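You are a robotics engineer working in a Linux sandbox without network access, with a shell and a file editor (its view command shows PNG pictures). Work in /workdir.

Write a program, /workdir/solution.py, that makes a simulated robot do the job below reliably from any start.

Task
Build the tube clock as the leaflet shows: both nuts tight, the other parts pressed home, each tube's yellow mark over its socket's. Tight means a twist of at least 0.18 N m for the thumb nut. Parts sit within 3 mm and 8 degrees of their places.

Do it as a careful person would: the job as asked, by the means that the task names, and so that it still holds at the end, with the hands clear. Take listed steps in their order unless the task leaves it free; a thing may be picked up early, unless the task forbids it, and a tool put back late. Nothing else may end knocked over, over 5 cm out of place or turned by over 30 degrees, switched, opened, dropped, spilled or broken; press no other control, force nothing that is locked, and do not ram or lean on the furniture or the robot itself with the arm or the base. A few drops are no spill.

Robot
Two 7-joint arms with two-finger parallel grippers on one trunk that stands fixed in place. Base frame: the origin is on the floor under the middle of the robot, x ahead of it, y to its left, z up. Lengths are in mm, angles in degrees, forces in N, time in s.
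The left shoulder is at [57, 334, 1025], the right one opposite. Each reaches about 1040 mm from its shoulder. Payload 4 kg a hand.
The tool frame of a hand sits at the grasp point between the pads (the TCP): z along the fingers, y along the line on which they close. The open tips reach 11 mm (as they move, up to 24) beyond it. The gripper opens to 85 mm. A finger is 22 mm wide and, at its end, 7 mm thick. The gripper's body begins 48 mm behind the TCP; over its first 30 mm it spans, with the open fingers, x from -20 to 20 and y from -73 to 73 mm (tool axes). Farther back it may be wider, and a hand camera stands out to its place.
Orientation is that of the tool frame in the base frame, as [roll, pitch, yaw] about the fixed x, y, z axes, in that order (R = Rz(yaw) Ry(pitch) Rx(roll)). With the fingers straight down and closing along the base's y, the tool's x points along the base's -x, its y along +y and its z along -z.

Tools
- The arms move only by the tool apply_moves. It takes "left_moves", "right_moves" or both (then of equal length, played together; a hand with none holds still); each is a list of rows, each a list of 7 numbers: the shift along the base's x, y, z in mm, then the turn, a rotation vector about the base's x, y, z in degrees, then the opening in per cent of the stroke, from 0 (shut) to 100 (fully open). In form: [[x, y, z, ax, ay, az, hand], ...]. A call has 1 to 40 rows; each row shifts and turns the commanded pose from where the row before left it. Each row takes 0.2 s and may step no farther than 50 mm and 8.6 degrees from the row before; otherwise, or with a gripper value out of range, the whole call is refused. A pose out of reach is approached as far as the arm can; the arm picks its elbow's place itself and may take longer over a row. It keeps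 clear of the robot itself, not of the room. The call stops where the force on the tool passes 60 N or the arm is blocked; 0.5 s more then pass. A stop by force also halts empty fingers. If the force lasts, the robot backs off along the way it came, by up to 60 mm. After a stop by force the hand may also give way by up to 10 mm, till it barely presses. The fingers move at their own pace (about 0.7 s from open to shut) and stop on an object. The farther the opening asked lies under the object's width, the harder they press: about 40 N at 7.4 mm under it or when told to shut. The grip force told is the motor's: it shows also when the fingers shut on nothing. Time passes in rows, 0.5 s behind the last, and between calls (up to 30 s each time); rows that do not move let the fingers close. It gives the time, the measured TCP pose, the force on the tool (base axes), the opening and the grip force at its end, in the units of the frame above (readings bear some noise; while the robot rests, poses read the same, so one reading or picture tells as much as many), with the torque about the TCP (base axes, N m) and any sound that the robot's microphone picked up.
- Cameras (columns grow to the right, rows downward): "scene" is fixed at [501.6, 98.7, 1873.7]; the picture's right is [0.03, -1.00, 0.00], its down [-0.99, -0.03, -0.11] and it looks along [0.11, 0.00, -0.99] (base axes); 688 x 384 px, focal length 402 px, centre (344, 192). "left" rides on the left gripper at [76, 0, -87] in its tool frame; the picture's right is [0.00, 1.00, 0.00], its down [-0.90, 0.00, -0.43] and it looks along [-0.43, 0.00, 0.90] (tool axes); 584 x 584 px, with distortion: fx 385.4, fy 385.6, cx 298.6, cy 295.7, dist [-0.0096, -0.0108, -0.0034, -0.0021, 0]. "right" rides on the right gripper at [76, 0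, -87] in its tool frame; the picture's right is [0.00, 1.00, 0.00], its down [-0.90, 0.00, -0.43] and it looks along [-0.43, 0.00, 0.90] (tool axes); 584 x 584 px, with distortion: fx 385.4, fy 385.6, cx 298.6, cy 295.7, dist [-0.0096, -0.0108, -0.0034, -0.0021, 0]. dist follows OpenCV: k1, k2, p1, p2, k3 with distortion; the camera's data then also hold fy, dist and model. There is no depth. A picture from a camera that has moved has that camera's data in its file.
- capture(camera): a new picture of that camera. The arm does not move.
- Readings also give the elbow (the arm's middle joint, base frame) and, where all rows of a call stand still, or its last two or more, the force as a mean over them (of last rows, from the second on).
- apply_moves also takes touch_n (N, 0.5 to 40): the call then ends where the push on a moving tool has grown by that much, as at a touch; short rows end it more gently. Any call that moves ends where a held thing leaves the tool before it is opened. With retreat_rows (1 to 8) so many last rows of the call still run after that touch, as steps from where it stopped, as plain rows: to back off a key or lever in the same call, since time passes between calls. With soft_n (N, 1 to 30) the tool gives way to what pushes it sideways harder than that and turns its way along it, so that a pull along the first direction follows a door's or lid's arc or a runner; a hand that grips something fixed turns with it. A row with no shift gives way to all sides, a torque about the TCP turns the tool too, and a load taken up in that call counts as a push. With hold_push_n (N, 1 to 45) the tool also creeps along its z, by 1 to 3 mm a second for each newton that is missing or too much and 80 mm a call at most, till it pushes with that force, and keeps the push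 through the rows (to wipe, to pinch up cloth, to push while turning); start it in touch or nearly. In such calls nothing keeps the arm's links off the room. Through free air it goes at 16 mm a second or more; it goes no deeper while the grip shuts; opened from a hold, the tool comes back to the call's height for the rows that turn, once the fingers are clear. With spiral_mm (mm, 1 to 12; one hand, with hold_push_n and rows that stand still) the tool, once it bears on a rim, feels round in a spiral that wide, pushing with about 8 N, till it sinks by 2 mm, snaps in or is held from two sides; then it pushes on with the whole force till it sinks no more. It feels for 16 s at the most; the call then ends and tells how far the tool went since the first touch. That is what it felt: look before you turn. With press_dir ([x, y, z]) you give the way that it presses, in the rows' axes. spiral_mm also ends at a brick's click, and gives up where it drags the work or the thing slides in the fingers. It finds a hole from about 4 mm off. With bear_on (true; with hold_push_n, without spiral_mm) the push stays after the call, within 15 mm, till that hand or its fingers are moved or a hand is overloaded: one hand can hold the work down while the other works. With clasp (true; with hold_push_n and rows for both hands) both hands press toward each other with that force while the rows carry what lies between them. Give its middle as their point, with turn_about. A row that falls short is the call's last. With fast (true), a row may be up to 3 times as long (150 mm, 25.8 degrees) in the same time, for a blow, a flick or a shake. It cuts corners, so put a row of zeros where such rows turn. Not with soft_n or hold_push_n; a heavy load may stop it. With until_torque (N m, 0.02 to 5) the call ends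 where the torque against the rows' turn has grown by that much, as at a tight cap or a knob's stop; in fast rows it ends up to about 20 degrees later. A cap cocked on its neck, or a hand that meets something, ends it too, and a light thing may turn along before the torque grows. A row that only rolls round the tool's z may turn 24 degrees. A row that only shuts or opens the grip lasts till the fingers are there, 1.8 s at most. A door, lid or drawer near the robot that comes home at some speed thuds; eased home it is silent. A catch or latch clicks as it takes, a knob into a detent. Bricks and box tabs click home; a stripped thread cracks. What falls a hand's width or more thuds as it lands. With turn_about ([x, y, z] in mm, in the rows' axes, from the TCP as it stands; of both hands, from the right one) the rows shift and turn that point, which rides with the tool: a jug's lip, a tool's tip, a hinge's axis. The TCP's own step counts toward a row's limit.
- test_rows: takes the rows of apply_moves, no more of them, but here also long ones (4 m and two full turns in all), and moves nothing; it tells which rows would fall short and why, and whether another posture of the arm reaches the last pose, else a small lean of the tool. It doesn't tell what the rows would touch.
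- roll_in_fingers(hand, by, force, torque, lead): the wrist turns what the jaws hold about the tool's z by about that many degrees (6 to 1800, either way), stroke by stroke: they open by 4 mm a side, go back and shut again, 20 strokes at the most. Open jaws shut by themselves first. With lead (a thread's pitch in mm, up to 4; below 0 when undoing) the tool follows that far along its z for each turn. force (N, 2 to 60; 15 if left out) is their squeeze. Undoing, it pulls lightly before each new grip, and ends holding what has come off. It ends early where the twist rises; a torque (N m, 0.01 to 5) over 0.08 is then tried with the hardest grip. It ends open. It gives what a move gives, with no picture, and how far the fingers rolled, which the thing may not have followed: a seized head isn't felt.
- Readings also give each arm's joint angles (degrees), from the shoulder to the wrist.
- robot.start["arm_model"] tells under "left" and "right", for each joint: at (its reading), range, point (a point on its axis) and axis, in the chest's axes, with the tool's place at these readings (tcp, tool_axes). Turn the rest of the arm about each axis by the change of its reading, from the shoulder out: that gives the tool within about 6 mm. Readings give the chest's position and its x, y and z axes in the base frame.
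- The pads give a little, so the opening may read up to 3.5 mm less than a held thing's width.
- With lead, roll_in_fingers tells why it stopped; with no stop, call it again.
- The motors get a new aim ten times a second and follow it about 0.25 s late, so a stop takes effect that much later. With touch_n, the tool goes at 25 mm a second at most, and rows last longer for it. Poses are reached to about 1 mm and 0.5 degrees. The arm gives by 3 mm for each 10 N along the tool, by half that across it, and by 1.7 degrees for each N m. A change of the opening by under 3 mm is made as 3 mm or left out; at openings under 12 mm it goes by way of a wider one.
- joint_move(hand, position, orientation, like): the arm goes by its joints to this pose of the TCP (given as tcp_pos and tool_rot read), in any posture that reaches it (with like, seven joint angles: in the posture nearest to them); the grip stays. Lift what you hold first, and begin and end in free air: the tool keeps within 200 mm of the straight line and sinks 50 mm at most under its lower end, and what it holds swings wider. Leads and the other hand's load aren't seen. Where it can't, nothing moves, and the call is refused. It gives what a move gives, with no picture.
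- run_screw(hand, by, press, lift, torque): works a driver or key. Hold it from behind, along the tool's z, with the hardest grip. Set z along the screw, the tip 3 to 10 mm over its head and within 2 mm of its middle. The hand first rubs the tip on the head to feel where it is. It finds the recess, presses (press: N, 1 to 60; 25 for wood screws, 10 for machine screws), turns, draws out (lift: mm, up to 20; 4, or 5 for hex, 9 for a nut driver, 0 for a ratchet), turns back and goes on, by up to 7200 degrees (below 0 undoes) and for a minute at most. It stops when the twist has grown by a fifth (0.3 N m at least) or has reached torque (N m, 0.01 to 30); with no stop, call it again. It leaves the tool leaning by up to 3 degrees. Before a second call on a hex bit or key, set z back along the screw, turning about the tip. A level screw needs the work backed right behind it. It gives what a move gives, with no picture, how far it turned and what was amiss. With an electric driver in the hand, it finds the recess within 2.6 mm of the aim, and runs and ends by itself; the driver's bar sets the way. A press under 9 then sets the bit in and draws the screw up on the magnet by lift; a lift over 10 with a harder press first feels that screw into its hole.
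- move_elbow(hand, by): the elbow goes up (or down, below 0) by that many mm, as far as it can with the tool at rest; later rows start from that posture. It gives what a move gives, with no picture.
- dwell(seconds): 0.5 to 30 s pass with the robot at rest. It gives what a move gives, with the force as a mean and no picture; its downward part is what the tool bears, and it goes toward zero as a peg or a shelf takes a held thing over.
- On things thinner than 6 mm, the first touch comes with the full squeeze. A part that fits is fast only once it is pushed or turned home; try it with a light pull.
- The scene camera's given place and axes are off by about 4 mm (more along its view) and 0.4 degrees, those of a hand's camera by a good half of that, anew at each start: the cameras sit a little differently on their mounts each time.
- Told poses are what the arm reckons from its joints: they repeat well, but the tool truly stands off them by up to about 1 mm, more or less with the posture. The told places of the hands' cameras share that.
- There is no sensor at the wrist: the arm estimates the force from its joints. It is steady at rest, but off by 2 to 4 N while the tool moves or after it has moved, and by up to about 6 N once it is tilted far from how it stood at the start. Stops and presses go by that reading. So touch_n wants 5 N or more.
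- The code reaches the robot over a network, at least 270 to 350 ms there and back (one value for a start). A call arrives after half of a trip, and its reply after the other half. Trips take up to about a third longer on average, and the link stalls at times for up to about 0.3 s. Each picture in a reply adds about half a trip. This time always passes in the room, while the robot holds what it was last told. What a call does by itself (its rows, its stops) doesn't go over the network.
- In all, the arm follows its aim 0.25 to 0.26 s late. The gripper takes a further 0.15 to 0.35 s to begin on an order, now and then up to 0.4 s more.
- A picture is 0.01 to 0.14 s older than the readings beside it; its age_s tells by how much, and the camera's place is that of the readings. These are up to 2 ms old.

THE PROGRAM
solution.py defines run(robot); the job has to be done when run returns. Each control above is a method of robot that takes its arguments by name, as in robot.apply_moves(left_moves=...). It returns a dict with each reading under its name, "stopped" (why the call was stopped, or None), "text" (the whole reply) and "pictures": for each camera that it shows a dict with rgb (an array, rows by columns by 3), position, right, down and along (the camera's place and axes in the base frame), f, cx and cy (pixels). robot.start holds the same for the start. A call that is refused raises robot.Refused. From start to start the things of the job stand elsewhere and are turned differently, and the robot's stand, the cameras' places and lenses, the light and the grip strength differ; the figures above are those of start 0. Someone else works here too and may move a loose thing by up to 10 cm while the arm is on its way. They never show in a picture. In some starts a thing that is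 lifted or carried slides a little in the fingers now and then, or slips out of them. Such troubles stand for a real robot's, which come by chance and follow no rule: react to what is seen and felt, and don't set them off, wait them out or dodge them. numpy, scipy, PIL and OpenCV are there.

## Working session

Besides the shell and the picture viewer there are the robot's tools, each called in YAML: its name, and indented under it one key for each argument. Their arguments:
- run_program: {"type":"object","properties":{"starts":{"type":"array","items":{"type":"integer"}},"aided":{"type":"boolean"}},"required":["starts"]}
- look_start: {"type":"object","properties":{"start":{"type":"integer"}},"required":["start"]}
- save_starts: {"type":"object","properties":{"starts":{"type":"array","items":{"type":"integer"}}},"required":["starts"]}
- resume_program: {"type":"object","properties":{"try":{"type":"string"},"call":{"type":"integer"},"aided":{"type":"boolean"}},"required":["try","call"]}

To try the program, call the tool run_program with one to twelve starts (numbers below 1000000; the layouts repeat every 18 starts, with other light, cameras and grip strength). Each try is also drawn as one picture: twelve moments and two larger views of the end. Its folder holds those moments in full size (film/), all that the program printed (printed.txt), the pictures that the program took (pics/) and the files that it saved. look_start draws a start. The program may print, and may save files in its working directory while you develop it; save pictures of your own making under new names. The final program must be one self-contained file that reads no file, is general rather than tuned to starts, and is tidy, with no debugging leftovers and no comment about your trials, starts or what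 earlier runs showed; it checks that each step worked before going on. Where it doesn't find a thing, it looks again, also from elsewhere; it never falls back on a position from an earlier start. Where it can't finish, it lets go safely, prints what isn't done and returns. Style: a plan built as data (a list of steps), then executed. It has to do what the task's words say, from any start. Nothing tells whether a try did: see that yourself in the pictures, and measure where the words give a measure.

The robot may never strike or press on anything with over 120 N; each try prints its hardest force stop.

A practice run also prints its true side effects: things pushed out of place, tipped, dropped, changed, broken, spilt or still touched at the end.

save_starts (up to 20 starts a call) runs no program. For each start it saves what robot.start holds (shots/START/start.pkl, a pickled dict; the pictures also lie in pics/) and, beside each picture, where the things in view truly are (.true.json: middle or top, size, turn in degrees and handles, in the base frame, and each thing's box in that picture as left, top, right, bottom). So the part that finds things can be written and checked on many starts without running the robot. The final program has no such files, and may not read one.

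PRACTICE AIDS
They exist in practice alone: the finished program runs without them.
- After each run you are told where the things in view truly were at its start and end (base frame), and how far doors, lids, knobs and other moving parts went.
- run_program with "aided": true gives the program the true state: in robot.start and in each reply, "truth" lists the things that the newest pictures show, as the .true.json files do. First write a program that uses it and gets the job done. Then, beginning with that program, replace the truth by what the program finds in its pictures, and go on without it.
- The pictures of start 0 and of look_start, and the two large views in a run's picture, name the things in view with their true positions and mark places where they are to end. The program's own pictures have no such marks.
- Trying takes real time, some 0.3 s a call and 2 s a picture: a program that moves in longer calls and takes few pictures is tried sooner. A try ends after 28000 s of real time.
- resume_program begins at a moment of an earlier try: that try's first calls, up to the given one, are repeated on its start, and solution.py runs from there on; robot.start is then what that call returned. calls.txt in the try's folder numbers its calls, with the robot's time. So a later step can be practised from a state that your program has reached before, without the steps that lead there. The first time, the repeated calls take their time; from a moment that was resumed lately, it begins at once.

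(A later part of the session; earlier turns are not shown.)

```bash
cd /workdir; cat dev/src/h_plan.py
```

```text
# ---------------------------------------------------------------- room for the hand

GAPE, RELEASE, GAPE_PRICES = 16.0, 7.0, {16.0: 0.0, 10.0: 0.4, 6.0: 1.4}


def hand_boxes(width):
    """The middles and half sizes of boxes that enclose the hand at this opening; the first six are the fingers."""
    tip, y = tip_depth(width), width / 2
    one_side = np.array([[(-11, y, tip - 38), (11, y + 7, tip)], [(-6.5, y + 7, tip - 42), (6.5, y + 13.3, tip - 6.5)],
                         [(-14, y + 1, tip - 58), (14, y + 15, tip - 39)], [(-14, y + 15, tip - 58), (14, y + 34, tip - 44)],
                         [(-20, 5, -90), (20, 58 + 0.19 * width, tip - 57)]])
    rest = [[(-20, -20, -100), (20, 20, -47)], [(-38, -42, -150), (38, 42, -97)], [(36, -14, -124), (99, 14, -84)],
            [(-58, -17, -125), (-30, 17, -86)], [(0, -48, -184), (84, 48, -132)], [(-46, -46, -350), (46, 46, -150)]]
    boxes = np.vstack([np.stack([one_side, one_side * (1, -1, 1)], 1).reshape(-1, 2, 3), rest])
    return boxes.mean(1), np.abs(boxes[:, 1] - boxes[:, 0]) / 2


def skin(middle, half, spacing):
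    """Points all over a box."""
    points = lattice(*(np.linspace(-1, 1, int(np.ceil(2 * h / spacing)) + 1) for h in half))
    return middle + half * points[np.abs(points).max(1) == 1]


@functools.lru_cache(None)
def hand_points(width):
    """Points on the fingers, and on the rest of the hand."""
    boxes = list(zip(*hand_boxes(width)))
    return np.vstack([skin(*b, 4.5) for b in boxes[:4]] + [skin(*b, 7) for b in boxes[4:6]]), \
        np.vstack([skin(*b, 15 if b[0][2] > -130 else 25) for b in boxes[6:]])


def hand_hull(width):
    """The boxes that enclose the hand, as a shape."""
    return Shape([box(*zip(middle - half, middle + half), "black", False) for middle, half in zip(*hand_boxes(width))])


def hands_apart(first, first_width, seconds, second_width):
    """The least gap between a hand at one pose and a hand at each of several others."""
    (a, half_a), (b, half_b) = hand_boxes(first_width), hand_boxes(second_width)
    relative = inv(first) @ seconds
    R, p = relative[:, :3, :3], relative[:, :3, 3]
    b_in_a, a_in_b = R @ b.T + p[..., None], R.transpose(0, 2, 1) @ (a.T - p[..., None])
    wide_b, wide_a = np.abs(R) @ half_b.T, np.abs(R).transpose(0, 2, 1) @ half_a.T
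    gaps = np.full((len(seconds), len(a), len(b)), -np.inf)
    for k in range(3):
        np.maximum(gaps, np.abs(b_in_a[:, k, None] - a[:, k, None]) - wide_b[:, k, None] - half_a[:, k, None], out=gaps)
        np.maximum(gaps, np.abs(a_in_b[:, k, :, None] - b[:, k]) - wide_a[:, k, :, None] - half_b[:, k], out=gaps)
    gaps[:, 6:] -= 4
    gaps[:, :, 6:] -= 4
    return gaps.reshape(len(seconds), -1).min(1)


class Room:
    """The free space over the bench, from the heights of the known things and the likely heights of the rest."""

    def __init__(self, known, clutter, posts):
        self.maps, self.widened = {"known": known, "all": np.maximum(known, clutter), "posts": posts}, {}

    def headroom(self, poses, points, margin, which="all"):
        """For each pose, how far its points stay above all that lies within the margin of them."""
        if (margin, which) not in self.widened:
            disc = np.hypot(*np.mgrid[-15:16, -15:16]) * CELL <= margin
            self.widened[margin, which] = cv2.dilate(self.maps[which].astype(np.float32), disc.astype(np.uint8))
        onto_map = np.diag([1 / CELL, 1 / CELL, 1, 1]) @ shift(*-BENCH[:, 0]) @ poses
        points = np.c_[points, np.ones(len(points))].T.astype(np.float32)
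        row, column, z = onto_map[:, :3].transpose(1, 0, 2).astype(np.float32) @ points
        return (z - cv2.remap(self.widened[margin, which], column, row, cv2.INTER_NEAREST, borderValue=0)).min(1)

    def crowding(self, poses, shut, opened):
        """What speaks against a hand that opens and shuts at these poses: 0 with ample room, inf if it would hit."""
        (fingers, body), tips = hand_points(round(min(opened, STROKE))), hand_points(round(shut))[0]
        fingers = np.vstack([fingers, tips[tips[:, 2] > 5]])
        cost = np.zeros(len(poses))
        for which, points, margin, height, price in (
                ("known", fingers, 0, -1, np.inf), ("known", body, 3, 2, np.inf),
                ("known", fingers, 2, 0.8, 1), ("known", body, 7, 4, 3),
                ("all", fingers, 2, 0.8, 8), ("all", body, 7, 4, 5), ("all", fingers, 4.5, 0.8, 0.8),
                ("all", fingers, 9, 0.8, 0.3), ("all", body, 16, 12, 0.6),
                ("all", body, 0, -15, 3), ("posts", body, 7, 4, 10), ("posts", body, 0, 0, 30), ("posts", fingers, 0, -10, 30)):
            left = np.flatnonzero(np.isfinite(cost))
            if len(left):
                cost[left[self.headroom(poses[left], points, margin, which) < height]] += price
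        return cost


# ---------------------------------------------------------------- ways to hold a part

ROUND, STANDING = ("nut", "knob", "lamp"), (*MODULES, "nut", "knob")
SHAKY = 5.0
LEANS, FINE_LEANS = (*ALL_ROUND, -22.5, -7.5, 7.5, 22.5), (*ALL_ROUND, *(a + b for a in (0, 180) for b in (-26, -20, -7.5, 7.5, 20, 26)))


def grips(kind):
    """Where pads can hold a kind: turns about its z, width, half length and z span of the faces, aims and bites."""
    if kind in MODULES:
        _, length, width, _ = MODULES[kind]
        return [(turns, 2 * across, along, (0, 10), [5, 8], np.arange(-2.5, 8))
                for turns, across, along in (((0, 180), width, length), ((90, 270), length, width))]
    return {"plate": [((0, 180), 48, 30, (0, 4), [2], (1.5, 4, 6, 8, 10))],
            "nut": [(ALL_ROUND, NUT_WIDTH, 0, (5, 15), [10], (0, 2, 4, 6, 7.5))],
            "knob": [(ALL_ROUND, 21, 0, (0, 15.5), [8], (-1.5, -0.7, 0.5, 2.5, 4, 5.5, 8))],
            "lamp": [(ALL_ROUND, 11.2, 0, (8, 50), [24, 32, 40], (3.5, 10))],
            "tube": [(ALL_ROUND, 20.2, 0, (8, 19), [9, 13.5, 18], (3.5, 6, 8)),
                     (ALL_ROUND, 18, 0, (19, 59), [34, 41, 48], (3.5, 6, 8, 12)),
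                     ((0, 180), 6, 5, (1, 8), [-5, -7], (3, 6)), ((90, 270), 11, 3, (1, 8), [-5, -7], (3, 6))]}[kind]


def grip_flaw(kind, tool, width, half, span):
    """What speaks against a hold whose pads close along the part's y: little of the faces held, or off centre."""
    def on_pad(xs, zs):
        faces = lattice(xs, [0], zs)
        x, _, z = put(inv(tool), faces).T
        return faces, np.minimum(11 - np.abs(x), 18.75 - np.abs(z - tip_depth(width) + 18.75))
    on_peg = kind == "tube" and span[0] < 8
    if kind == "tube" and width < 20 and on_pad((-10, 0, 10) if on_peg else [0], np.arange(8, 19.1))[1].max() > -1.9:
        return np.inf
    faces, inside = on_pad(np.arange(-half, half + 0.1), np.arange(span[0] + 0.5, span[1]))
    held = np.clip(inside / (2 if half else 5), 0, 1)
    height = span[1] - span[0]
    enough = held.sum() / (height * min(20 if kind == "plate" else 15, 2 * half) if half else min(0.75 * height, 18))
    if enough < 0.3:
        return np.inf
    return 3 * max(1 - enough, 0) + 0.12 * abs(held @ faces[:, 0] / held.sum()) + 1.5 * on_peg


class Holds:
    """The ways to hold a kind of part: the tool's poses in its frame, with the widths and what speaks against them."""

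    def __init__(self, kind):
        hull, table = Solid(SHAPES[kind].corners, "", False), []
        for turns, width, half, span, aims, bites in grips(kind):
            fingers, body = hand_points(round(width))
            behind = np.vstack([fingers[fingers[:, 2] < tip_depth(width) - 40], body])
            for lean, aim, bite in itertools.product(FINE_LEANS if kind in MODULES else LEANS, aims, bites):
                tool = shift(z=aim) @ turn("y", 180 + lean) @ shift(z=bite - tip_depth(width))
                flaw = grip_flaw(kind, tool, width, half, span)
                if np.isfinite(flaw) and hull.distance(put(tool, behind)).min() > 2:
                    table += [(turn("z", spin) @ tool, width, flaw, len(table)) for spin in turns]
        for bite, aside, roll in itertools.product((4, 6), (-5, 0, 5), (-90, 90)) if kind == "tube" else ():
            end_to_end = shift(z=35) @ turn("y", 90) @ turn("z", roll) @ shift(aside, 0, bite - tip_depth(70))
            table += [(turn("z", spin) @ end_to_end, 70, 3.0 + abs(aside) / 5, len(table)) for spin in ALL_ROUND]
        for above, side in itertools.product((1.0, 3.8), (-90, 90)) if kind == "tube" else ():
            pinch = shift(z=13.5) @ turn("y", side) @ shift(z=-above - tip_depth(20))
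            table += [(turn("z", spin) @ pinch, 20.2, SHAKY + above, len(table)) for spin in ALL_ROUND]
        self.tools, self.widths, self.flaws, self.families = map(np.array, zip(*table))


HOLDS = functools.lru_cache(None)(Holds)


def downward(yaw=0.0, lean=0.0):
    """The tool pointing down, with its camera towards the yaw and its fingers leaning that way."""
    return turn("z", yaw) @ turn("y", -lean) @ frame(np.diag([1.0, -1, -1]))


def tilt(poses):
    """How far the tool is from pointing straight down, in degrees."""
    return np.degrees(np.arccos(np.clip(-poses[..., 2, 2], -1, 1)))


def reach_cost(arm, room, poses, widths, gape, steepest):
    """What speaks against working at these poses with the fingers that much wider than the widths."""
    cost = np.where(tilt(poses) > steepest, np.inf, arm.strain(poses) + (tilt(poses) / 35) ** 2)
    for width in np.unique(widths):
        some = np.flatnonzero(np.isfinite(cost) & (widths == width))
        cost[some] += room.crowding(poses[some], width, width + gape)
    return cost


def levelled(kind, T):
    """The pose of a round part, turned a little about its axis so that one of its holds closes level."""
    if kind not in (*ROUND, "tube") or abs(T[2, 2]) > 0.995:
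        return T
    return T @ turn("z", (np.degrees(np.arctan2(T[2, 1], T[2, 0])) + 7.5) % 15 - 7.5)


def best(costs, count):
    order = np.argsort(costs)[:count]
    return order[np.isfinite(costs[order])]


def resting(kind):
    """The attitudes in which a part stays put on the mat, or rocks upright, each with its lowest point at z = 0."""
    on_side = [turn("x", 90) @ turn("z", roll) for roll in range(45, 316, 15)]
    on_end = [np.eye(4), turn("x", 180), *(turn("x", 25) @ turn("z", spin) for spin in ALL_ROUND)]
    ways = {"plate": [np.eye(4)], "nut": on_end, "knob": on_end, "lamp": on_side,
            "tube": on_side}.get(kind) or [turn("x", roll) for roll in (0, 90, 180, 270)]
    return np.array([shift(z=-put(way, SHAPES[kind].corners)[:, 2].min()) @ way for way in ways])


def laying(ways, tools, widths, least):
    """For each hold and each resting attitude, what speaks against laying the part down that way."""
    ups = ways[:, 2, :3] @ tools[:, :3, :3]
    clear = tools[:, :3, 3] @ ways[:, 2, :3].T + ways[:, 2, 3]
    for width in np.unique(widths):
        middles, halves = map(np.vstack, zip(hand_boxes(width), hand_boxes(min(width + GAPE, STROKE))))
        some = widths == width
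        clear[some] += (ups[some] @ middles.T - np.abs(ups[some]) @ halves.T).min(-1)
    slant = np.degrees(np.arccos(np.clip(-ups[..., 2], -1, 1)))
    return np.where((clear > least) & (slant < 53), (slant / 45) ** 2, np.inf)


def anyhow(arm):
    """An attitude in which to lay the held part down: one that it rests in, or else the one with the least fall."""
    ways = resting(arm.part.kind)
    costs = laying(ways, inv(arm.grasp)[None], np.array([arm.held]), -1.0)[0]
    if np.isfinite(costs).any():
        return ways[costs.argmin()]
    points = np.vstack([arm.part.shape.corners, put(inv(arm.grasp), np.vstack(hand_points(round(arm.held))))])
    ways = [downward(0, lean) @ frame(arm.grasp[:3, :3]) for lean in range(-50, 51, 10)]
    ways = [shift(z=-put(way, points)[:, 2].min()) @ way for way in ways]
    return min(ways, key=lambda way: middle(arm.part.kind, way)[2])


Pick = collections.namedtuple("Pick", "cost arm hold tool gape")


class Route:
    """The cheapest way for a part to its seat: straight there, from hand to hand, or laid down and taken anew.
    A part that is taken early has to be laid down."""

    HAND_OVER, SET_DOWN, DETOUR = 4.0, 4.5, 13.0

    def __init__(self, arms, kind, goal, room, laid=0, early=False):
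        self.arms, self.kind, self.goal, self.room, self.holds = arms, kind, goal, room, HOLDS(kind)
        self.barred = np.inf if early else 0.0
        holds, seats, self.ways = self.holds, {}, resting(kind)
        for arm in arms:
            costs = self.seating(arm, goal @ holds.tools, holds.widths)
            if kind in ROUND:
                costs = np.array(ndimage.minimum(costs, holds.families, holds.families))
            seats[arm] = costs + holds.flaws ** 2
        lying = laying(self.ways, holds.tools, holds.widths, 0.8)
        self.anew = np.full(len(self.ways), np.inf if kind == "plate" else self.DETOUR * (1 + laid))
        self.upright = {arm: (lying[:, 0] + holds.flaws + seats[arm]).min() for arm in arms}
        if kind in STANDING:
            standing = self.ways[:, 2, 2] > 0.9
            self.anew[standing] = self.SET_DOWN * (1 + laid) + min(self.upright.values()) + 20 * (1 - self.ways[standing, 2, 2])
        self.onward = {arm: holds.flaws + np.minimum(seats[arm] + self.barred, (lying + self.anew).min(1)) for arm in arms}

    def seating(self, arm, poses, widths):
        cost = reach_cost(arm, self.room, poses, widths, RELEASE, 4 if self.kind == "nut" else 48)
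        cost += arm.strain(shift(z=25) @ poses) / 4
        if self.kind == "tube":
            eyes = unit((poses[:, :3, :3] @ MOUNT[:3, 3] + poses[:, :3, 3] - self.goal[:3, 3]) @ self.goal[:3, :2])
            cost += np.clip(eyes[:, 1] + 0.55, 0, 0.7) + 3 * (widths > 19)
        return cost

    def seat_now(self, arm, tool, width):
        """The cost of seating the part from this hold, and its turn about its own z in the seat."""
        spins = np.array([turn("z", spin) for spin in (range(0, 360, 10) if self.kind in ROUND else [0])])
        costs = self.seating(arm, self.goal @ spins @ tool, np.full(len(spins), width))
        return costs.min(), spins[costs.argmin()]

    def passing(self, tool, width, some, least=1.5):
        """What speaks against passing the part from this hold to each of some holds of the table."""
        tools, widths = self.holds.tools[some], self.holds.widths[some]
        facing = -tools[:, :3, 2] @ tool[:3, 2]
        apart = np.where((facing > -0.35) & (widths < 60), 99.0, 0.0)
        for other in np.unique(widths):
            for gape in (0, GAPE):
                left = np.flatnonzero((widths == other) & (apart > least))
                if len(left):
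                    gaps = hands_apart(tool, min(width + gape, STROKE), tools[left], other + gape)
                    apart[left] = np.minimum(apart[left], gaps)
        cost = self.HAND_OVER + 0.3 * np.clip(8 - apart, 0, None) + 4 * np.clip(-facing, 0, None)
        return np.where(apart > least, cost, np.inf)

    def hand_over(self, arm, tool, width, twice=False, limit=np.inf):
        """The cost from here on if the other hand takes the part, and the hold in which it does."""
        holds, onward = self.holds, self.onward[arm.partner]
        useful = np.where(onward < min(limit - self.HAND_OVER, self.DETOUR), onward, np.inf)
        some = np.flatnonzero(holds.flaws < 0.6)[::11] if twice else best(useful, 400 if self.kind == "tube" else 1500)
        costs = self.passing(tool, width, some) + (holds.flaws[some] if twice else onward[some])
        if twice:
            some, costs = some[best(costs, 50)], costs[best(costs, 50)]
            for n, k in enumerate(some):
                costs[n] += self.hand_over(arm.partner, holds.tools[k], holds.widths[k], limit=limit - costs[n])[0]
                limit = min(limit, costs[n])
        return (costs.min(), some[costs.argmin()]) if len(some) else (np.inf, None)

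    def next_move(self, arm, tool, width, flaw):
        """What to do with a part in this hold, and the detail of it."""
        seating, spin = self.seat_now(arm, tool, width)
        lying = laying(self.ways, tool[None], np.array([width]), -1.0)[0] + self.anew
        moves = [(seating + flaw ** 2 + self.barred, "seat", spin), (lying.min(), "lay down", self.ways[lying.argmin()])]
        for twice in (False, True) if flaw < SHAKY else ():
            cost, hold = self.hand_over(arm, tool, width, twice, min(move[0] for move in moves))
            moves.append((cost, "pass", hold))
        cost, move, detail = min(moves, key=lambda move: move[0])
        return (move, detail) if np.isfinite(cost) else ("lay down", anyhow(arm))

    def pick(self, T, room, favoured=None):
        """The best way to take the part from the pose T. A favoured tool pose is kept if it can be."""
        holds, poses, found = self.holds, levelled(self.kind, T) @ self.holds.tools, (np.inf, None, None)
        extra = 6 * np.abs(poses[:, 2, 1]) * (self.kind in (*ROUND, "tube"))
        if favoured is not None:
            extra += 0.5 * np.linalg.norm(poses[:, :3, :3] - favoured[:3, :3], axis=(1, 2))
        gapes = {arm: np.array([reach_cost(arm, room, poses, holds.widths, gape, 62) + price
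                                for gape, price in GAPE_PRICES.items()]) for arm in self.arms}
        costs = {arm: gapes[arm].min(0) + extra for arm in self.arms}
        for arm in self.arms:
            k = (costs[arm] + self.onward[arm]).argmin()
            found = min(found, (costs[arm][k] + self.onward[arm][k], arm, k), key=lambda way: way[0])
        for twice, count in ((False, 90), (True, 4)):
            for arm in self.arms:
                order = best(costs[arm] + holds.flaws, len(poses))
                if self.kind in ROUND:
                    order = order[np.sort(np.unique(holds.families[order], return_index=True)[1])]
                for k in order[:count]:
                    cost = costs[arm][k] + holds.flaws[k]
                    if cost + self.HAND_OVER * (1 + twice) < found[0] and holds.flaws[k] < SHAKY:
                        cost += self.hand_over(arm, holds.tools[k], holds.widths[k], twice, found[0] - cost)[0]
                        found = min(found, (cost, arm, k), key=lambda way: way[0])
        cost, arm, k = found
        return Pick(cost, arm, k, poses[k], list(GAPE_PRICES)[gapes[arm][:, k].argmin()]) if arm else Pick(*found, None, 0)


def in_free_air(room, T, width, least):
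    """Whether a hand at this pose, and as it backs off from it, stays that far above all things."""
    return room.headroom(np.array([T, T @ shift(z=-60)]), np.vstack(hand_points(round(min(width + GAPE, STROKE)))), 24).min() > least


def meeting(giver, kind, tools, widths, room):
    """Where the part is to be as it passes between these two holds: low down, and easy for both arms."""
    across = unit(tools[0][:3, 2] - tools[1][:3, 2])
    square = frame(axes_zy((0, -giver.side, 0), UP) @ axes_zy(across, (0.37, 0.53, 0.76)).T) @ shift(*-SHAPES[kind].centre)
    slants, places = lattice((-25, 0, 25), (-20, 0, 20), ALL_ROUND), lattice((570, 640), (-150, -50, 50), (870, 910, 960, 1020))
    turns = np.array([turn("z", a) @ turn("x", b) @ turn("y", c) @ square for a, b, c in slants])
    poses = (np.array([shift(*place) for place in places])[:, None] @ turns).reshape(-1, 4, 4)
    cost = np.add.outer(places[:, 2] / 150, np.abs(slants[:, :2]).sum(1) / 150).ravel()
    for arm, tool in zip((giver, giver.partner), tools):
        cost += arm.strain(poses @ tool, 2) + arm.strain(poses @ tool @ shift(z=-60), 2)
        cost += np.abs(arm.posture(poses @ tool)[0][:, 6] - arm.joints[6]) / 900
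    for k in best(cost, 2000):
        if all(in_free_air(room, poses[k] @ tool, width, 40) for tool, width in zip(tools, widths)):
            return poses[k]
    raise Trouble("the hands can't meet")


def vantages(arm, kind, T, tools, width, base, room):
    """Poses, best first, from which a free hand sees a part at T while the other hand works at the poses 'tools'."""
    sights = lattice((190, 225, 260, 300, 360, 430), (18, 30, 44), ALL_ROUND)
    cameras = np.array([shift(*put(T, (0, 0, 15))) @ turn("z", yaw) @ turn("y", 90 + dip) @ shift(z=-far) for far, dip, yaw in sights])
    poses = (cameras[:, None] @ np.array([turn("z", roll) @ inv(MOUNT) for roll in range(0, 360, 30)])).reshape(-1, 4, 4)
    wrists = poses[:, :3, 3] - WRIST_TO_TCP * poses[:, :3, 2]
    aside = arm.side * (wrists[:, 1] - put(tools[0], (0, 0, -WRIST_TO_TCP))[1])
    cost = arm.strain(poses, 2) + np.abs(arm.posture(poses)[0][:, 6] - arm.joints[6]) / 400 + (tilt(poses) / 90) ** 2
    cost[(wrists[:, 0] < 230) | (aside < 130) | (tilt(poses) > 75)] = np.inf
    left = np.flatnonzero(np.isfinite(cost))
    if not len(left):
        return []
    apart = np.min([hands_apart(tool, width + RELEASE, poses[left], STROKE) for tool in tools], 0)
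    cost[left[(apart < 24) | (room.headroom(poses[left], np.vstack(hand_points(STROKE)), 22) < 15)]] = np.inf
    poses, cost = poses.reshape(len(sights), -1, 4, 4), cost.reshape(len(sights), -1)
    rolls, own = cost.argmin(1), unit(T[:3, 3] - (tools[0] @ MOUNT)[:3, 3])
    cost = cost.min(1) + sights[:, 0] / 200 + 1.5 * np.abs(cameras[:, :3, 2] @ own)
    cost += 6 * np.clip(0.85 - cameras[:, :3, 2] @ T[:3, 1], 0, 0.6) * (kind == "tube")
    some, screens = best(cost, 40), [(hand_hull(width), tools[0]), base]
    for k in some:
        eye = cameras[k, :3, 3]
        for shape, weight in ((SHAPES[kind], 3), (MARK, 3 * (kind == "tube"))):
            points = put(T, shape.outline(put(inv(T), eye), 2.0)[0])
            cost[k] += weight * hidden(points, eye, screens).mean()
    return [poses[k, rolls[k]] for k in some[np.argsort(cost[some])]]


def shove(route, T, room, bench):
    """A push by the shut fingers that frees a hemmed-in part: the arm, and the tool's poses at its start and end."""
    shape, runs, pushes = SHAPES[route.kind], np.arange(0, 150, 10), []
    body, centre = put(T, shape.corners), put(T, shape.centre)
    core = shape.centre + 0.7 * (shape.corners - shape.centre)
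    for yaw in range(0, 360, 5):
        way, across = turn("z", yaw)[:3, :2].T
        if route.kind in ("tube", "lamp") and abs(way @ T[:3, 2]) < 0.9:
            continue
        moves = np.array([shift(*run * way) for run in runs])
        level = bench.ground[bench.cells(centre + (runs[:, None] + 10) * way)] == bench.ground[bench.cells(centre)]
        free = np.cumprod(level & (room.headroom(shift(*12 * way) @ moves @ T, core, 0) > 0)) > 0
        rear = body[body @ way < (body @ way).min() + 4].mean(0)
        behind = (*(rear - 20 * way)[:2], body[:, 2].min() + 4)
        for arm, aside, roll, lean in itertools.product(route.arms, range(-8, 9, 4), (-90, 90), (0, 15, 30)):
            start = shift(*behind + aside * across) @ turn("y", -lean) @ downward(yaw + roll) @ shift(z=-tip_depth(0))
            costs = np.maximum.accumulate(reach_cost(arm, room, moves @ start, 0 * runs, 0, 31)) + abs(aside) / 5
            pushes += [(costs[k] + runs[k] / 50, arm, start, runs[k] * way) for k in range(3, len(runs), 2) if free[k]]
    found, tried = (np.inf, None), []
    for cost, arm, start, move in sorted(pushes, key=lambda push: push[0]):
        if cost < min(found[0] - 5, 12) and len(tried) < 14 and all(np.linalg.norm(move - other) > 15 for other in tried):
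            tried.append(move)
            cost += route.pick(shift(*move - 12 * unit(move)) @ T, room).cost
            found = min(found, (cost, arm, start, shift(*move) @ start), key=lambda push: push[0])
    if np.isinf(found[0]):
        raise Trouble(f"the {route.kind} lies where the fingers can't get at it")
    return found[1:]
```

```bash
cd /workdir; cat dev/src/g_find.py; cat dev/src/e_kit.py
```

```text
# ---------------------------------------------------------------- finding things

CELL = 2.0
COUNTS = {"base": 1, "plate": 1, "rack": 2, "lamp": 2, "tube": 6, "driver": 1, "power": 1, "timer": 1, "knob": 2, "nut": 2}
KEY_COLOURS = {"base": ["white"], "plate": ["brass"], "rack": ["black"], "lamp": ["orange"], "tube": ["black"],
               "driver": ["green"], "power": ["red", "yellow"], "timer": ["navy"], "nut": ["silver"],
               "knob": ["black", "yellow"]}
SPIN_STEPS = {"driver": 180, "power": 180, "timer": 90, "tube": 15, "base": 180}


def attitudes(kind):
    """The ways in which a thing of this kind can lie, as poses."""
    upright, flipped, on_side = np.eye(4), turn("x", 180), turn("x", 90)
    if kind in MODULES:
        ways = [(upright, 20), (flipped, 20), (turn("x", 100), 20), (turn("x", -100), 20), (turn("y", 90), 30), (turn("y", -90), 30)]
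        ways += [(turn(axis, lean), 30) for axis in "xy" for lean in (-32, 32)]
    elif kind == "tube":
        ways = [(on_side @ turn("z", roll), 12) for roll in (90, 180, 270)] + [(turn("x", lean), 12) for lean in (76, 104)]
    elif kind in ("nut", "knob"):
        ways = [(upright, 360), (flipped, 360), (turn("x", 28), 45), (turn("x", 56), 30), (on_side, 30)]
    elif kind == "lamp":
        ways = [(upright, 360), (on_side, 15)]
    else:
        ways = [(upright, 6)]
    return np.array([turn("z", yaw) @ way for way, step in ways for yaw in range(0, 360, step)])


class Bench:
    """The work top: the mat, and a map of the heights of all that stands on it."""

    def __init__(self, views):
        self.grid = np.stack(np.meshgrid(*(np.arange(*span, CELL) for span in BENCH), indexing="ij"), -1)
        blue = ndimage.binary_opening(self.evidence(views, "mat", MAT_Z) > 0.2, iterations=4)
        patches = ndimage.label(blue)[0]
        blue &= np.bincount(patches.ravel())[patches] > 500
        if not blue.any():
            raise Trouble("the mat isn't in view")
        corners = cv2.boxPoints(cv2.minAreaRect(self.grid[blue].astype(np.float32)))
        self.mat = Solid([(*corner, z) for corner in corners for z in (MAT_Z - MAT_THICKNESS, MAT_Z)], "mat")
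        self.on_table, self.misled = self.grid[..., 0] > corners[:, 0].min() - 12, []
        self.ground = self.with_things(np.full(blue.shape, MAT_Z - MAT_THICKNESS), [(Shape([self.mat]), np.eye(4))])

    def lookups(self, views, material, z):
        """For each view and cell, how much the colour seen at height z speaks for the material (nan if unseen)."""
        points = np.dstack([self.grid, np.broadcast_to(z, self.grid.shape[:2])])
        for view in views:
            u, v = np.moveaxis(np.clip(view.pixel(points) + 0.5, 0, np.array(view.size) - 1).astype(int), -1, 0)
            yield np.where(view.bins[v, u] >= 0, EVIDENCE[NAMES.index(material)][view.bins[v, u]], np.nan)

    def evidence(self, views, material, z):
        seen = np.array(list(self.lookups(views, material, z)))
        return np.nansum(seen, 0) / np.maximum(np.isfinite(seen).sum(0), 1)

    def cells(self, points):
        index = np.rint((points[..., :2] - BENCH[:, 0]) / CELL).astype(int)
        return tuple(np.moveaxis(np.clip(index, 0, np.array(self.grid.shape[:2]) - 1), -1, 0))

    def with_things(self, heights, things):
        """The map of heights with these shapes standing in it."""
        heights = heights.copy()
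        for shape, T in things:
            for solid in shape.solids:
                (i0, i1), (j0, j1) = self.cells(np.array([put(T, solid.points).min(0), put(T, solid.points).max(0)]))
                patch = heights[i0:i1 + 1, j0:j1 + 1]
                above = np.c_[self.grid[i0:i1 + 1, j0:j1 + 1].reshape(-1, 2), np.full(patch.size, 2000.0)]
                np.maximum(patch, 2000 - solid.entry(put(inv(T), above), -T[None, 2, :3]).reshape(patch.shape), out=patch)
        return heights

    def footprint(self, things, margin):
        taken = self.with_things(np.zeros(self.ground.shape), things) > 0
        return ndimage.distance_transform_edt(~taken, CELL) <= margin if taken.any() else taken

    def occupied(self, views):
        """The cells that show something other than the mat or the table."""
        return (self.evidence(views, "ground", self.ground + 9) < 0) & self.on_table

    def clutter(self, views, things):
        """The things that aren't known, as two maps of heights: all that is left when the lines of sight to the ground
        are cut away, and what of it stands alone and tall, be it partly clear."""
        heights = np.where(sum(np.isfinite(seen) for seen in self.lookups(views, "ground", self.ground)), 0, 110.0)
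        views, front = [copy.copy(view) for view in views], self.grid[self.on_table, 0].min()
        for view in views:
            known = np.any([view.covered(shape, T) for shape, T in things], 0)
            floor = view.on_level(np.indices(view.size).T.reshape(-1, 2), MAT_Z)[:, 0].reshape(known.shape) < front + 8
            view.bins = np.where(ndimage.maximum_filter(known, 7) | floor | ~view.free, -1, view.colours)
        solid, filled = self.on_table.copy(), 0
        for rise in range(4, 110, 6):
            seen = np.array(list(self.lookups(views, "ground", self.ground + rise)))
            against = ndimage.uniform_filter(np.nan_to_num(seen, nan=-0.3), (1, 3, 3)).max(0)
            level = (against < 0.2) & np.isfinite(seen).any(0)
            solid &= ndimage.binary_opening(level, iterations=2)
            heights[solid], filled = rise + 3, filled + level
        (groups, count), posts = ndimage.label(ndimage.binary_dilation(filled > 6, iterations=4)), np.zeros(heights.shape)
        for group in (groups == n + 1 for n in range(count)):
            core = group & ndimage.binary_opening(filled > 11)
            if group.sum() < 1500 and core.sum() > 70:
                posts[ndimage.distance_transform_edt(~core, CELL) < 9] = 110
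        return self.ground + np.array([np.maximum(heights, posts), posts]) * self.on_table

    def around(self, point, radius):
        return (np.linalg.norm(self.grid - point[:2], axis=2) < radius) & self.on_table

    def lying(self, shape, way, places, rest):
        """For each of the places, the pose in which the shape rests there in this attitude."""
        poses, under = np.tile(way, (len(places), 1, 1)), put(way, shape.hull)
        poses[:, :2, 3] = places - put(way, shape.centre)[:2]
        poses[:, 2, 3] = (rest[self.cells(poses[:, None, :3, 3] + under)] - under[:, 2]).max(1)
        return poses

    def traced(self, kind, views, place, rest):
        """Poses near the place that are found by edges alone, as a mirroring thing needs it."""
        shape, trials = SHAPES[kind], []
        leans = [turn("z", yaw) @ turn("x", lean) for lean in (25, 42, 58, 90) for yaw in range(0, 360, 24)]
        places = place + lattice(*[np.arange(-7, 7.1, 1.0)] * 2)
        for way in (np.eye(4), turn("x", 180), *leans):
            poses = self.lying(shape, way, places, rest)
            T = poses[len(poses) // 2]
            shifts = poses[:, :3, 3] - T[:3, 3]
            strength = sum((edge_sweep(shape, T, view, shifts) for view in showing(views, shape, T)[-3:]), 0 * shifts[:, 0])
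            T = poses[strength.argmax()]
            trials.append((strength.max() * (1 + 0.15 * T[2, 2] + 0.2 * hallmark(kind, T, showing(views, shape, T))), T))
        prior = firmness([2, 2, 2, 6, 6, 6])
        return [fit_edges(shape, T, showing(views, shape, T), prior, (4, 3, 2, 2), 1.0)[0]
                for strength, T in sorted(trials, key=lambda trial: -trial[0])[:6] if strength]

    def candidates(self, kind, views, where, rest, count):
        """The likeliest poses of things of this kind that lie in the cells 'where' on the heights 'rest'."""
        shape, turns = SHAPES[kind], attitudes(kind)
        keyed = np.max([self.evidence(views, material, rest + 9) for material in KEY_COLOURS[kind]], 0) > 0.2
        where = where & (ndimage.distance_transform_edt(~keyed, CELL) < 0.7 * shape.radius - 5)
        step = 2 if shape.radius < 50 else 4
        places = self.grid[::step, ::step][where[::step, ::step]]
        if not len(places):
            return []
        scores, found = np.array([LOOKS[kind].scores(self.lying(shape, way, places, rest), views, 1.5) for way in turns]), []
        while len(found) < count and scores.max() > 0.1:
            place = places[scores.max(0).argmax()]
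            near = np.linalg.norm(places - place, axis=1) < min(0.8 * shape.radius, 25)
            here, fits = np.where(near, scores, -1), []
            while len(fits) < 3 and here.max() > max(0.1, scores.max() - 0.15):
                a, k = np.unravel_index(here.argmax(), here.shape)
                T = self.lying(shape, turns[a], places[[k]], rest)[0]
                fits.append(settle(kind, T, views, 3, 15 if shape.radius < 25 else 8))
                here[turns[:, :3, 2] @ turns[a, :3, 2] > 0.9] = -1
            fits += self.traced(kind, views, place, rest) if kind == "nut" else []
            found.append(max(((T, merit(kind, T, views) - self.oddness(kind, T, rest)) for T in fits), key=lambda fit: fit[1]))
            scores[:, near] = -1
        return sorted(found, key=lambda fit: -fit[1])

    def oddness(self, kind, T, rest):
        """What speaks against a pose: that it floats or is sunk, isn't upright, or has misled before."""
        under = put(T, SHAPES[kind].hull)
        floating = abs((under[:, 2] - rest[self.cells(under)]).min())
        misled = sum(other == kind and np.linalg.norm(place - middle(kind, T)) < 12 for other, place in self.misled)
        return np.clip(0.03 * (floating - 2), 0, 0.15) + 0.05 * (kind != "tube" and T[2, 2] < 0.97) + 0.2 * misled

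    def search(self, kind, views, where, rest, count):
        """Leads to so many things of this kind and to some runners-up, each a pose and how sure it is."""
        found = []
        for T, sureness in self.candidates(kind, views, where, rest, 24 if kind == "nut" else 2 * count + 8):
            if all(np.linalg.norm(middle(kind, T) - middle(kind, P)) > 0.55 * SHAPES[kind].radius for P, _ in found):
                if len(found) < count and sureness > 0.6:
                    explain(views, SHAPES[kind], T)
                found.append((T, sureness))
        return found


def middle(kind, T):
    return put(T, SHAPES[kind].centre)


def showing(views, shape, T):
    points = put(T, shape.centre + np.vstack([share * (shape.hull - shape.centre) for share in (0.4, 0.7, 1)]))
    return [view for view in views if view.shows(view.pixel(points)).mean() > 0.25]


def best_spin(kind, T, views, rim=1.0):
    """Of the poses that differ from T by a turn about the part's own z, the one that the colours bear out best."""
    spins = np.array([T @ turn("z", spin) for spin in range(0, 360, SPIN_STEPS.get(kind, 360))])
    return spins[(LOOKS[kind].scores(spins, views, rim) + 0.01 * (np.arange(len(spins)) == 0)).argmax()]


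def settle(kind, T, views, mm, degrees):
    """The pose of a lying thing that is known to within about so many mm and degrees."""
    big, views = SHAPES[kind].radius > 50, showing(views, SHAPES[kind], T)
    if not views:
        return T
    spread = np.array([mm, mm, mm, 0.2, 0.2, degrees / 3] if big else [mm, mm, mm, degrees, degrees, degrees])
    T, _ = LOOKS[kind].climb(T, views, spread)
    T, _ = LOOKS[kind].climb(best_spin(kind, T, views), views, spread / 2, rounds=4)
    T, _ = fit_edges(SHAPES[kind], T, views, firmness(spread / 2), (4, 3, 2, 2), 1.5 if big else 1.0)
    if kind == "plate":
        slides = np.arange(-110, 110, 0.5)[:, None] * T[:3, 0]
        T = shift(*slides[sum(edge_sweep(PLATE_HOLES, T, view, slides, 0.7) for view in views).argmax()]) @ T
        T, _ = fit_edges(SHAPES[kind], T, views, firmness(spread / 2), (3, 2, 2), 1.5)
    return T


def support(kind, T, views, rim, screens=()):
    """How well the pictures' colours, and how well their edges, bear out a thing at this pose."""
    views = showing(views, SHAPES[kind], T)
    if not views:
        return np.array([-1.0, 0.0])
    _, miss, weight = map(np.concatenate, zip(*(edge_terms(SHAPES[kind], T, view, 2, 1.5, screens) for view in views)))
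    return np.array([LOOKS[kind].scores(T[None], views, rim)[0], ((np.abs(miss) < 1) * weight).sum() / (len(miss) + 10)])


def likeness(kind, T, views, rim, screens=()):
    """The support by colours and edges as one figure; rim weighs the ground around the thing."""
    return support(kind, T, views, rim, screens) @ ((0.5, 1) if kind == "nut" else (1, 0.5))


def hallmark(kind, T, views):
    """How clearly the pictures show the dark bore of a nut, or the two white discs of a tube, at this pose (0 to 1)."""
    def shades(view, radii, zs, angles):
        arcs = [[(r * np.cos(a), r * np.sin(a), z) for a in np.radians(angles)] for r in radii for z in zs]
        uv = view.pixel(put(T, arcs))
        return np.log(sample(view.smooth, uv).mean(-1) + 10) + (0 if view.shows(uv).mean() > 0.8 else np.nan)
    contrasts = []
    for view in views:
        eye = put(inv(T), view.eye)
        if kind == "nut" and abs(unit(eye)[2]) > 0.3:
            face, bore = (shades(view, radii, [15 * (eye[2] > 0)], ALL_ROUND) for radii in ((5, 6), (0.8, 1.6, 2.4)))
            contrasts.append(np.percentile(face, 10) - np.percentile(bore, 25))
        for z in DISC_ZS if kind == "tube" else ():
            near = np.degrees(np.arctan2(eye[1], eye[0])) + np.arange(-45, 46, 10)
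            rim = shades(view, [7.9], z + np.arange(-1, 1.1, 0.5), near).max(0)
            beside = shades(view, [7.9], z - np.sign(eye[2] - z) * np.array([2.5, 3.5]), near).mean(0)
            contrasts.append(np.percentile(rim - beside, 30))
    contrasts = np.clip(np.array(contrasts)[np.isfinite(contrasts)] / 0.6, 0, 1)
    return contrasts.mean() if len(contrasts) else 0.1


def merit(kind, T, views):
    """How sure it is that a loose thing has this pose."""
    return likeness(kind, T, views, 2.5) + (0.35 * hallmark(kind, T, views) - 0.22 if kind in ("nut", "tube") else 0)


def explain(views, shape, T):
    """Marks the pixels that a known thing accounts for, so that they speak for nothing else."""
    for colour in {solid.colour for solid in shape.solids} - {"clear"}:
        piece = Shape([solid for solid in shape.solids if solid.colour == colour])
        for view in (view for view in views if view.shows(view.pixel(put(T, piece.corners))).any()):
            mask = cv2.dilate(view.covered(piece, T).astype(np.uint8), np.ones((3, 3))) > 0
            mask[mask] = (EVIDENCE[NAMES.index(colour)][view.bins[mask]] > 0) & (view.bins[mask] >= 0)
            view.bins[mask] = EXPLAINED


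def mark_areas(T, view, spins):
    """For each turn of a tube about its axis, the area (square mm) in the picture that speaks for its yellow mark."""
    face, areas = lattice(np.arange(-2.8, 2.9, 0.4), (-10.55, -10.2), np.arange(10.7, 16.4, 0.4)), []
    eye = put(inv(T), view.eye)
    for spin in spins:
        points = put(turn("z", spin), face)
        sight = unit((eye - points)[:, :2])
        ahead, beside = (points[:, :2] * sight).sum(1), points[:, 0] * sight[:, 1] - points[:, 1] * sight[:, 0]
        uv = np.rint(view.pixel(put(T, points[(ahead > 0) | (np.abs(beside) > 10.1)]))).astype(int)
        uv = uv[view.shows(uv)]
        areas.append(EVIDENCE[NAMES.index("yellow")][view.colours.take(np.unique(uv @ (1, view.size[0])))].sum())
    return np.array(areas) * (np.linalg.norm(eye) / view.K[0, 0]) ** 2


def spun(T, views, hints=0.0):
    """A tube's pose, turned about its axis to where its mark shows, or else is likeliest to hide; the area that shows of
    the mark; and the hints for the next look: what speaks against each further turn."""
    spins, areas = (np.arange(0, 360, 1.5) + 180) % 360 - 180, 0
    ring = put(T, [put(turn("z", spin), MARK.centre) for spin in spins])
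    for view in views:
        seen = mark_areas(T, view, spins)
        screened = ndimage.maximum_filter1d(hidden(ring, view.eye, view.screens), 21, mode="wrap")
        areas += np.maximum(seen, 0) + 0.4 * np.minimum(seen + 8, 0) * ~screened
    areas = ndimage.uniform_filter1d(areas, 3, mode="wrap")
    odds = areas + hints
    k = (odds - np.abs(spins) / 30).argmax()
    if areas[k] < 4 and abs(spins[k]) > 10:
        k = ndimage.gaussian_filter1d(odds, 10, mode="wrap").argmax()
    return T @ turn("z", spins[k]), areas[k], np.maximum(np.roll(odds, -k) - odds.max(), -8)


def slid(kind, shape, T, tool, views):
    """The likeliest poses of a part that may have slid or swung between the pads."""
    slides = lattice(np.arange(-10, 10.1), [0], np.arange(-10, 14.1))
    shifts, trials = slides @ tool[:3, :3].T, []
    for swing in range(-36, 37, 3):
        poses = np.tile(tool @ turn("y", swing) @ inv(tool) @ T, (len(shifts), 1, 1))
        scores = np.mean([edge_sweep(shape, poses[0], view, shifts, 2.0) for view in views], 0) / 8
        poses[:, :3, 3] += shifts
        scores += LOOKS[kind].scores(poses, views, 0.3) - np.linalg.norm(slides, axis=1) / 400 - abs(swing) / 1200
        trials.append((scores.max(), poses[scores.argmax()]))
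    return [pose for _, pose in sorted(trials, key=lambda trial: -trial[0])[:3]]


def held_pose(kind, T, tool, views, hints):
    """The pose of a part that is thought to lie at T between the pads, how well it is borne out, and the new hints."""
    shape, paired = BARE_TUBE if kind == "tube" else SHAPES[kind], len(views) > 1
    sight = axes_zy(middle(kind, T) - views[0].eye, tool[:3, 1])
    prior = firmness([2, 0.4, 2, 0.5, 3, 0.5], tool) if paired else firmness([2, 0.3, 0.15, 0.3, 0.3, 0.3], sight)
    if kind == "plate":
        prior += firmness([99, 99, 99, 0.02, 99, 0.05], T)

    def fitted(T, hints=hints):
        T, _ = fit_edges(shape, T, views, prior, (6, 4, 3, 2, 2), 0.7)
        if kind == "tube":
            T, area, hints = spun(T, views, hints)
            if area > 8:
                loose = np.linalg.inv(prior) + 9 * np.outer(*[np.r_[0, 0, 0, T[:3, 2]]] * 2)
                T, _ = fit_edges(SHAPES[kind], T, views, np.linalg.inv(loose), (2, 2, 2), 0.7)
        return T, support(kind, T, views, 0.3) @ (0.25, 1), hints
    kept = fitted(T)
    other = max(map(fitted, slid(kind, shape, T, tool, views)), key=lambda fit: fit[1])
    return other if other[1] > kept[1] + (0.04 if paired else 0.2) else kept
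# ---------------------------------------------------------------- the kit
# Every part has z up and its front towards -y as it sits in the finished clock, with z = 0 at its foot.

MAT_Z, MAT_THICKNESS, BENCH = 762.0, 12.0, np.array([[430.0, 940.0], [-620.0, 700.0]])
BOARD_Z, SOCKET_Z, SOCKET_Y, REAR_Y, PLATE_SUPPORT, RACK_HOLES = 30.0, 40.2, -31.0, 26.0, 12.0, 9.0
TUBE_XS, LAMP_XS = (-102.5, -73.5, -14.5, 14.5, 73.5, 102.5), (-44.0, 44.0)
PLATE_TOP, NUT_WIDTH, DISC_ZS, ALL_ROUND = 62.3, 25.6, (21, 57), range(0, 360, 15)
BASE_HALF, POST_XS, SHAFT_XS = (128.0, 58.0), (-108.0, 108.0), (-31.0, 31.0)
MODULES = {"driver": (-63.0, 17, 12, "green"), "timer": (0.0, 14, 14, "navy"), "power": (63.0, 16, 10, "red")}


def about(middle, half):
    return middle - half, middle + half


def socket_shape(x, half, radius):
    middles = lattice(about(x, half - radius), about(SOCKET_Y, half - radius), (BOARD_Z + radius, SOCKET_Z - 0.05 - radius))
    return Solid((middles[:, None] + radius * unit(lattice(*[(-1, 0, 1)] * 3))).reshape(-1, 3), "white")


def base_shape():
    solids = [box(*BASE_HALF, (0, 28.4), "brown", False), box(122.1, 52.8, (28.4, BOARD_Z), "black", False)]
    rim = (SOCKET_Z - 0.05, SOCKET_Z)
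    for x in TUBE_XS:
        solids += [socket_shape(x, 11.45, 2.4), box(about(x, 5.75), about(SOCKET_Y, 3.3), rim, "hole")]
    for x in LAMP_XS:
        solids += [socket_shape(x, 7, 1.7), lathe([(3.2, z) for z in rim], "hole", (x, SOCKET_Y))]
    for x in POST_XS:
        solids += [lathe([(6, BOARD_Z), (6, 58.3)], "brass", (x, REAR_Y), 6, phase=30),
                   lathe([(3, 58.3), (3, 74), (2, 75)], "silver", (x, REAR_Y), 16)]
    for x in SHAFT_XS:
        solids += [box(about(x, 6.2), about(REAR_Y, 6.2), (BOARD_Z, 42), "green"),
                   lathe([(4.5, 42), (4.5, 64)], "silver", (x, REAR_Y), 16),
                   lathe([(2.9, 64), (2.9, 74.2), (2.2, 74.9)], "silver", (x, REAR_Y), 16)]
    for x, length, width, colour in MODULES.values():
        solids.append(box(about(x, length + 2), about(REAR_Y, width + 2), (BOARD_Z, BOARD_Z + 0.05), colour))
        for y in about(REAR_Y, width - 3.5):
            solids += [box(about(x, length - 2), about(y, 2.4), (BOARD_Z + 0.1, 32.2), "black"),
                       box(about(x, length - 4), about(y, 0.7), (32.2, 38.2), "brass", False)]
    return Shape(solids)


def module_shape(name, *fittings):
    _, length, width, colour = MODULES[name]
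    solids = [box(length, width, (8.5, 10), colour), *fittings]
    for y in about(0, width - 3.5):
        solids += [box(length - 1.05, about(y, 3.5), (0, 8.5), "black"),
                   box(length - 3.9, about(y, 1.05), (-0.05, 0), "black")]
    return Shape(solids)


def tube_shape():
    peg = [(sx * (5.5 - cut), sy * (3 - cut), z) for sx in (-1, 1) for sy in (-1, 1)
           for cut, z in ((1.1, 0), (0, 1.8), (0, 8))]
    return Shape([Solid(peg, "black"), lathe([(10.1, 8), (10.1, 19)], "black"),
                  box(3, (-10.6, -9), (10.5, 16.5), "yellow"),
                  *(lathe([(7.9, z - 0.3), (7.9, z + 0.3)], "mica") for z in DISC_ZS),
                  lathe([(8.2, 19), (8.2, 58)], "smoke", edges=False),
                  lathe([(9, 19), (9, 59), (6.5, 65), (1, 70)], "clear", sides=16, edges=False)])


def plate_shape():
    holes = [lathe([(radius, 4), (radius, 4.03)], "black", (x, 0)) for xs, radius in ((POST_XS, 3.5), (SHAFT_XS, 5.15))
             for x in xs]
    return Shape([box(122, 24, (0, 4), "brass"), *holes])


SHAPES = {
    "driver": module_shape("driver", box((-14.4, 3.7), 3.5, (10, 12.2), "black"), box((9.5, 14.5), 6, (10, 15.3), "white")),
    "timer": module_shape("timer", lathe([(7.5, 10), (7.5, 13.8)], "silver", (-4, 0)),
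                          box((7, 11), 4, (10, 12), "black")),
    "power": module_shape("power", box((-12.5, -1.7), 5.4, (10, 16), "yellow"),
                          lathe([(4.9, 10), (4.9, 21.1), (4.3, 21.7)], "black", (8, 0))),
    "plate": plate_shape(),
    "nut": Shape([lathe([(7, 0), (7, 5)], "mirror"), lathe([(12.8, 5), (12.8, 15)], "mirror"),
                  lathe([(3.15, -0.05), (3.15, 0)], "hole"), lathe([(3.15, 15), (3.15, 15.05)], "hole")]),
    "knob": Shape([lathe([(11, 0), (9.95, 15.5), (8.5, 17)], "black"), lathe([(7.6, 17), (7.6, 17.2)], "yellow"),
                   lathe([(3, -0.05), (3, 0)], "black")]),
    "lamp": Shape([lathe([(2.2, 0), (3, 1.2), (3, 8)], "black", sides=16), lathe([(5.7, 8), (5.7, 22)], "black"),
                   lathe([(5.5, 22), (5.5, 49.7), (4.5, 51.6), (3, 53.8)], "orange")]),
    "tube": tube_shape(),
    "rack": Shape([box(95.8, 15.3, (0, 13), "black")]),
}
LOOKS = {kind: Looks(shape) for kind, shape in SHAPES.items()}
BASE = base_shape()
MARK = Shape([solid for solid in SHAPES["tube"].solids if solid.colour == "yellow"])
PLATE_HOLES = Shape(SHAPES["plate"].solids[1:])
BARE_TUBE = Shape([solid for solid in SHAPES["tube"].solids[1:] if solid.colour != "yellow"])
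```

```bash
cd /workdir; cp -r dev/src dev/src_031; cat solution.py; cat dev/lib.py | head -30
```

```text
exec(open('/workdir/dev/exp.py').read())
def run(robot): drive(robot)
import glob,pickle,sys,os,json,time
for _f in sorted(glob.glob('/workdir/dev/src/*.py')): exec(compile(open(_f).read(),_f,'exec'))
np.set_printoptions(suppress=True,precision=2,linewidth=170)
SHAPES['base']=BASE; LOOKS['base']=Looks(BASE)
def loadviews(R):
    cams=pickle.load(open(R+'/cams.pk','rb')); V={}
    for n,T in cams.items():
        v=View(pickle.load(open(f'{R}/{n}.pkl','rb'))['pic'],T)
        v.free[340:,:180]=0; v.free[340:,410:]=0; v.free[530:]=0
        V[n]=v
    return V
def ortho(v,T,xr,yr,z,s=5,grid=10):
    X,Y=np.meshgrid(np.arange(xr[0],xr[1],1/s),np.arange(yr[1],yr[0],-1/s))
    im=cv2.remap(v.rgb,v.pixel(put(T,np.dstack([X,Y,X*0+z]))).astype(np.float32),None,cv2.INTER_CUBIC)[:,:,::-1].copy()
    im=(255*(im/255.)**0.7).astype(np.uint8)
    for x in range(int(np.ceil(xr[0]/grid))*grid,xr[1],grid):
        for y in range(int(np.ceil(yr[0]/grid))*grid,yr[1],grid):
            cv2.drawMarker(im,(int((x-xr[0])*s),int((yr[1]-y)*s)),(255,0,255),0,5)
        cv2.putText(im,str(x),(int((x-xr[0])*s)-8,12),0,0.4,(0,255,255))
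    for y in range(int(np.ceil(yr[0]/grid))*grid,yr[1],grid): cv2.putText(im,str(y),(0,int((yr[1]-y)*s)+4),0,0.4,(0,255,255))
    return im
def overlay(v,items,s=3,pad=12,box=None,gamma=0.7,sp=0.8,size=None):
    P=[]
    for sh,T in items:
        p,_=sh.outline(put(inv(T),v.eye),sp); P.append(v.pixel(put(T,p)))
    P=np.vstack(P)
    if box is None:
        lo=np.clip(P.min(0)-pad,0,560).astype(int); hi=np.clip(P.max(0)+pad,24,584).astype(int)
        if size: 
            c=(lo+hi)//2; h=max(hi-lo)//2; lo=c-h; hi=c+h; s=size/(2*h)
```

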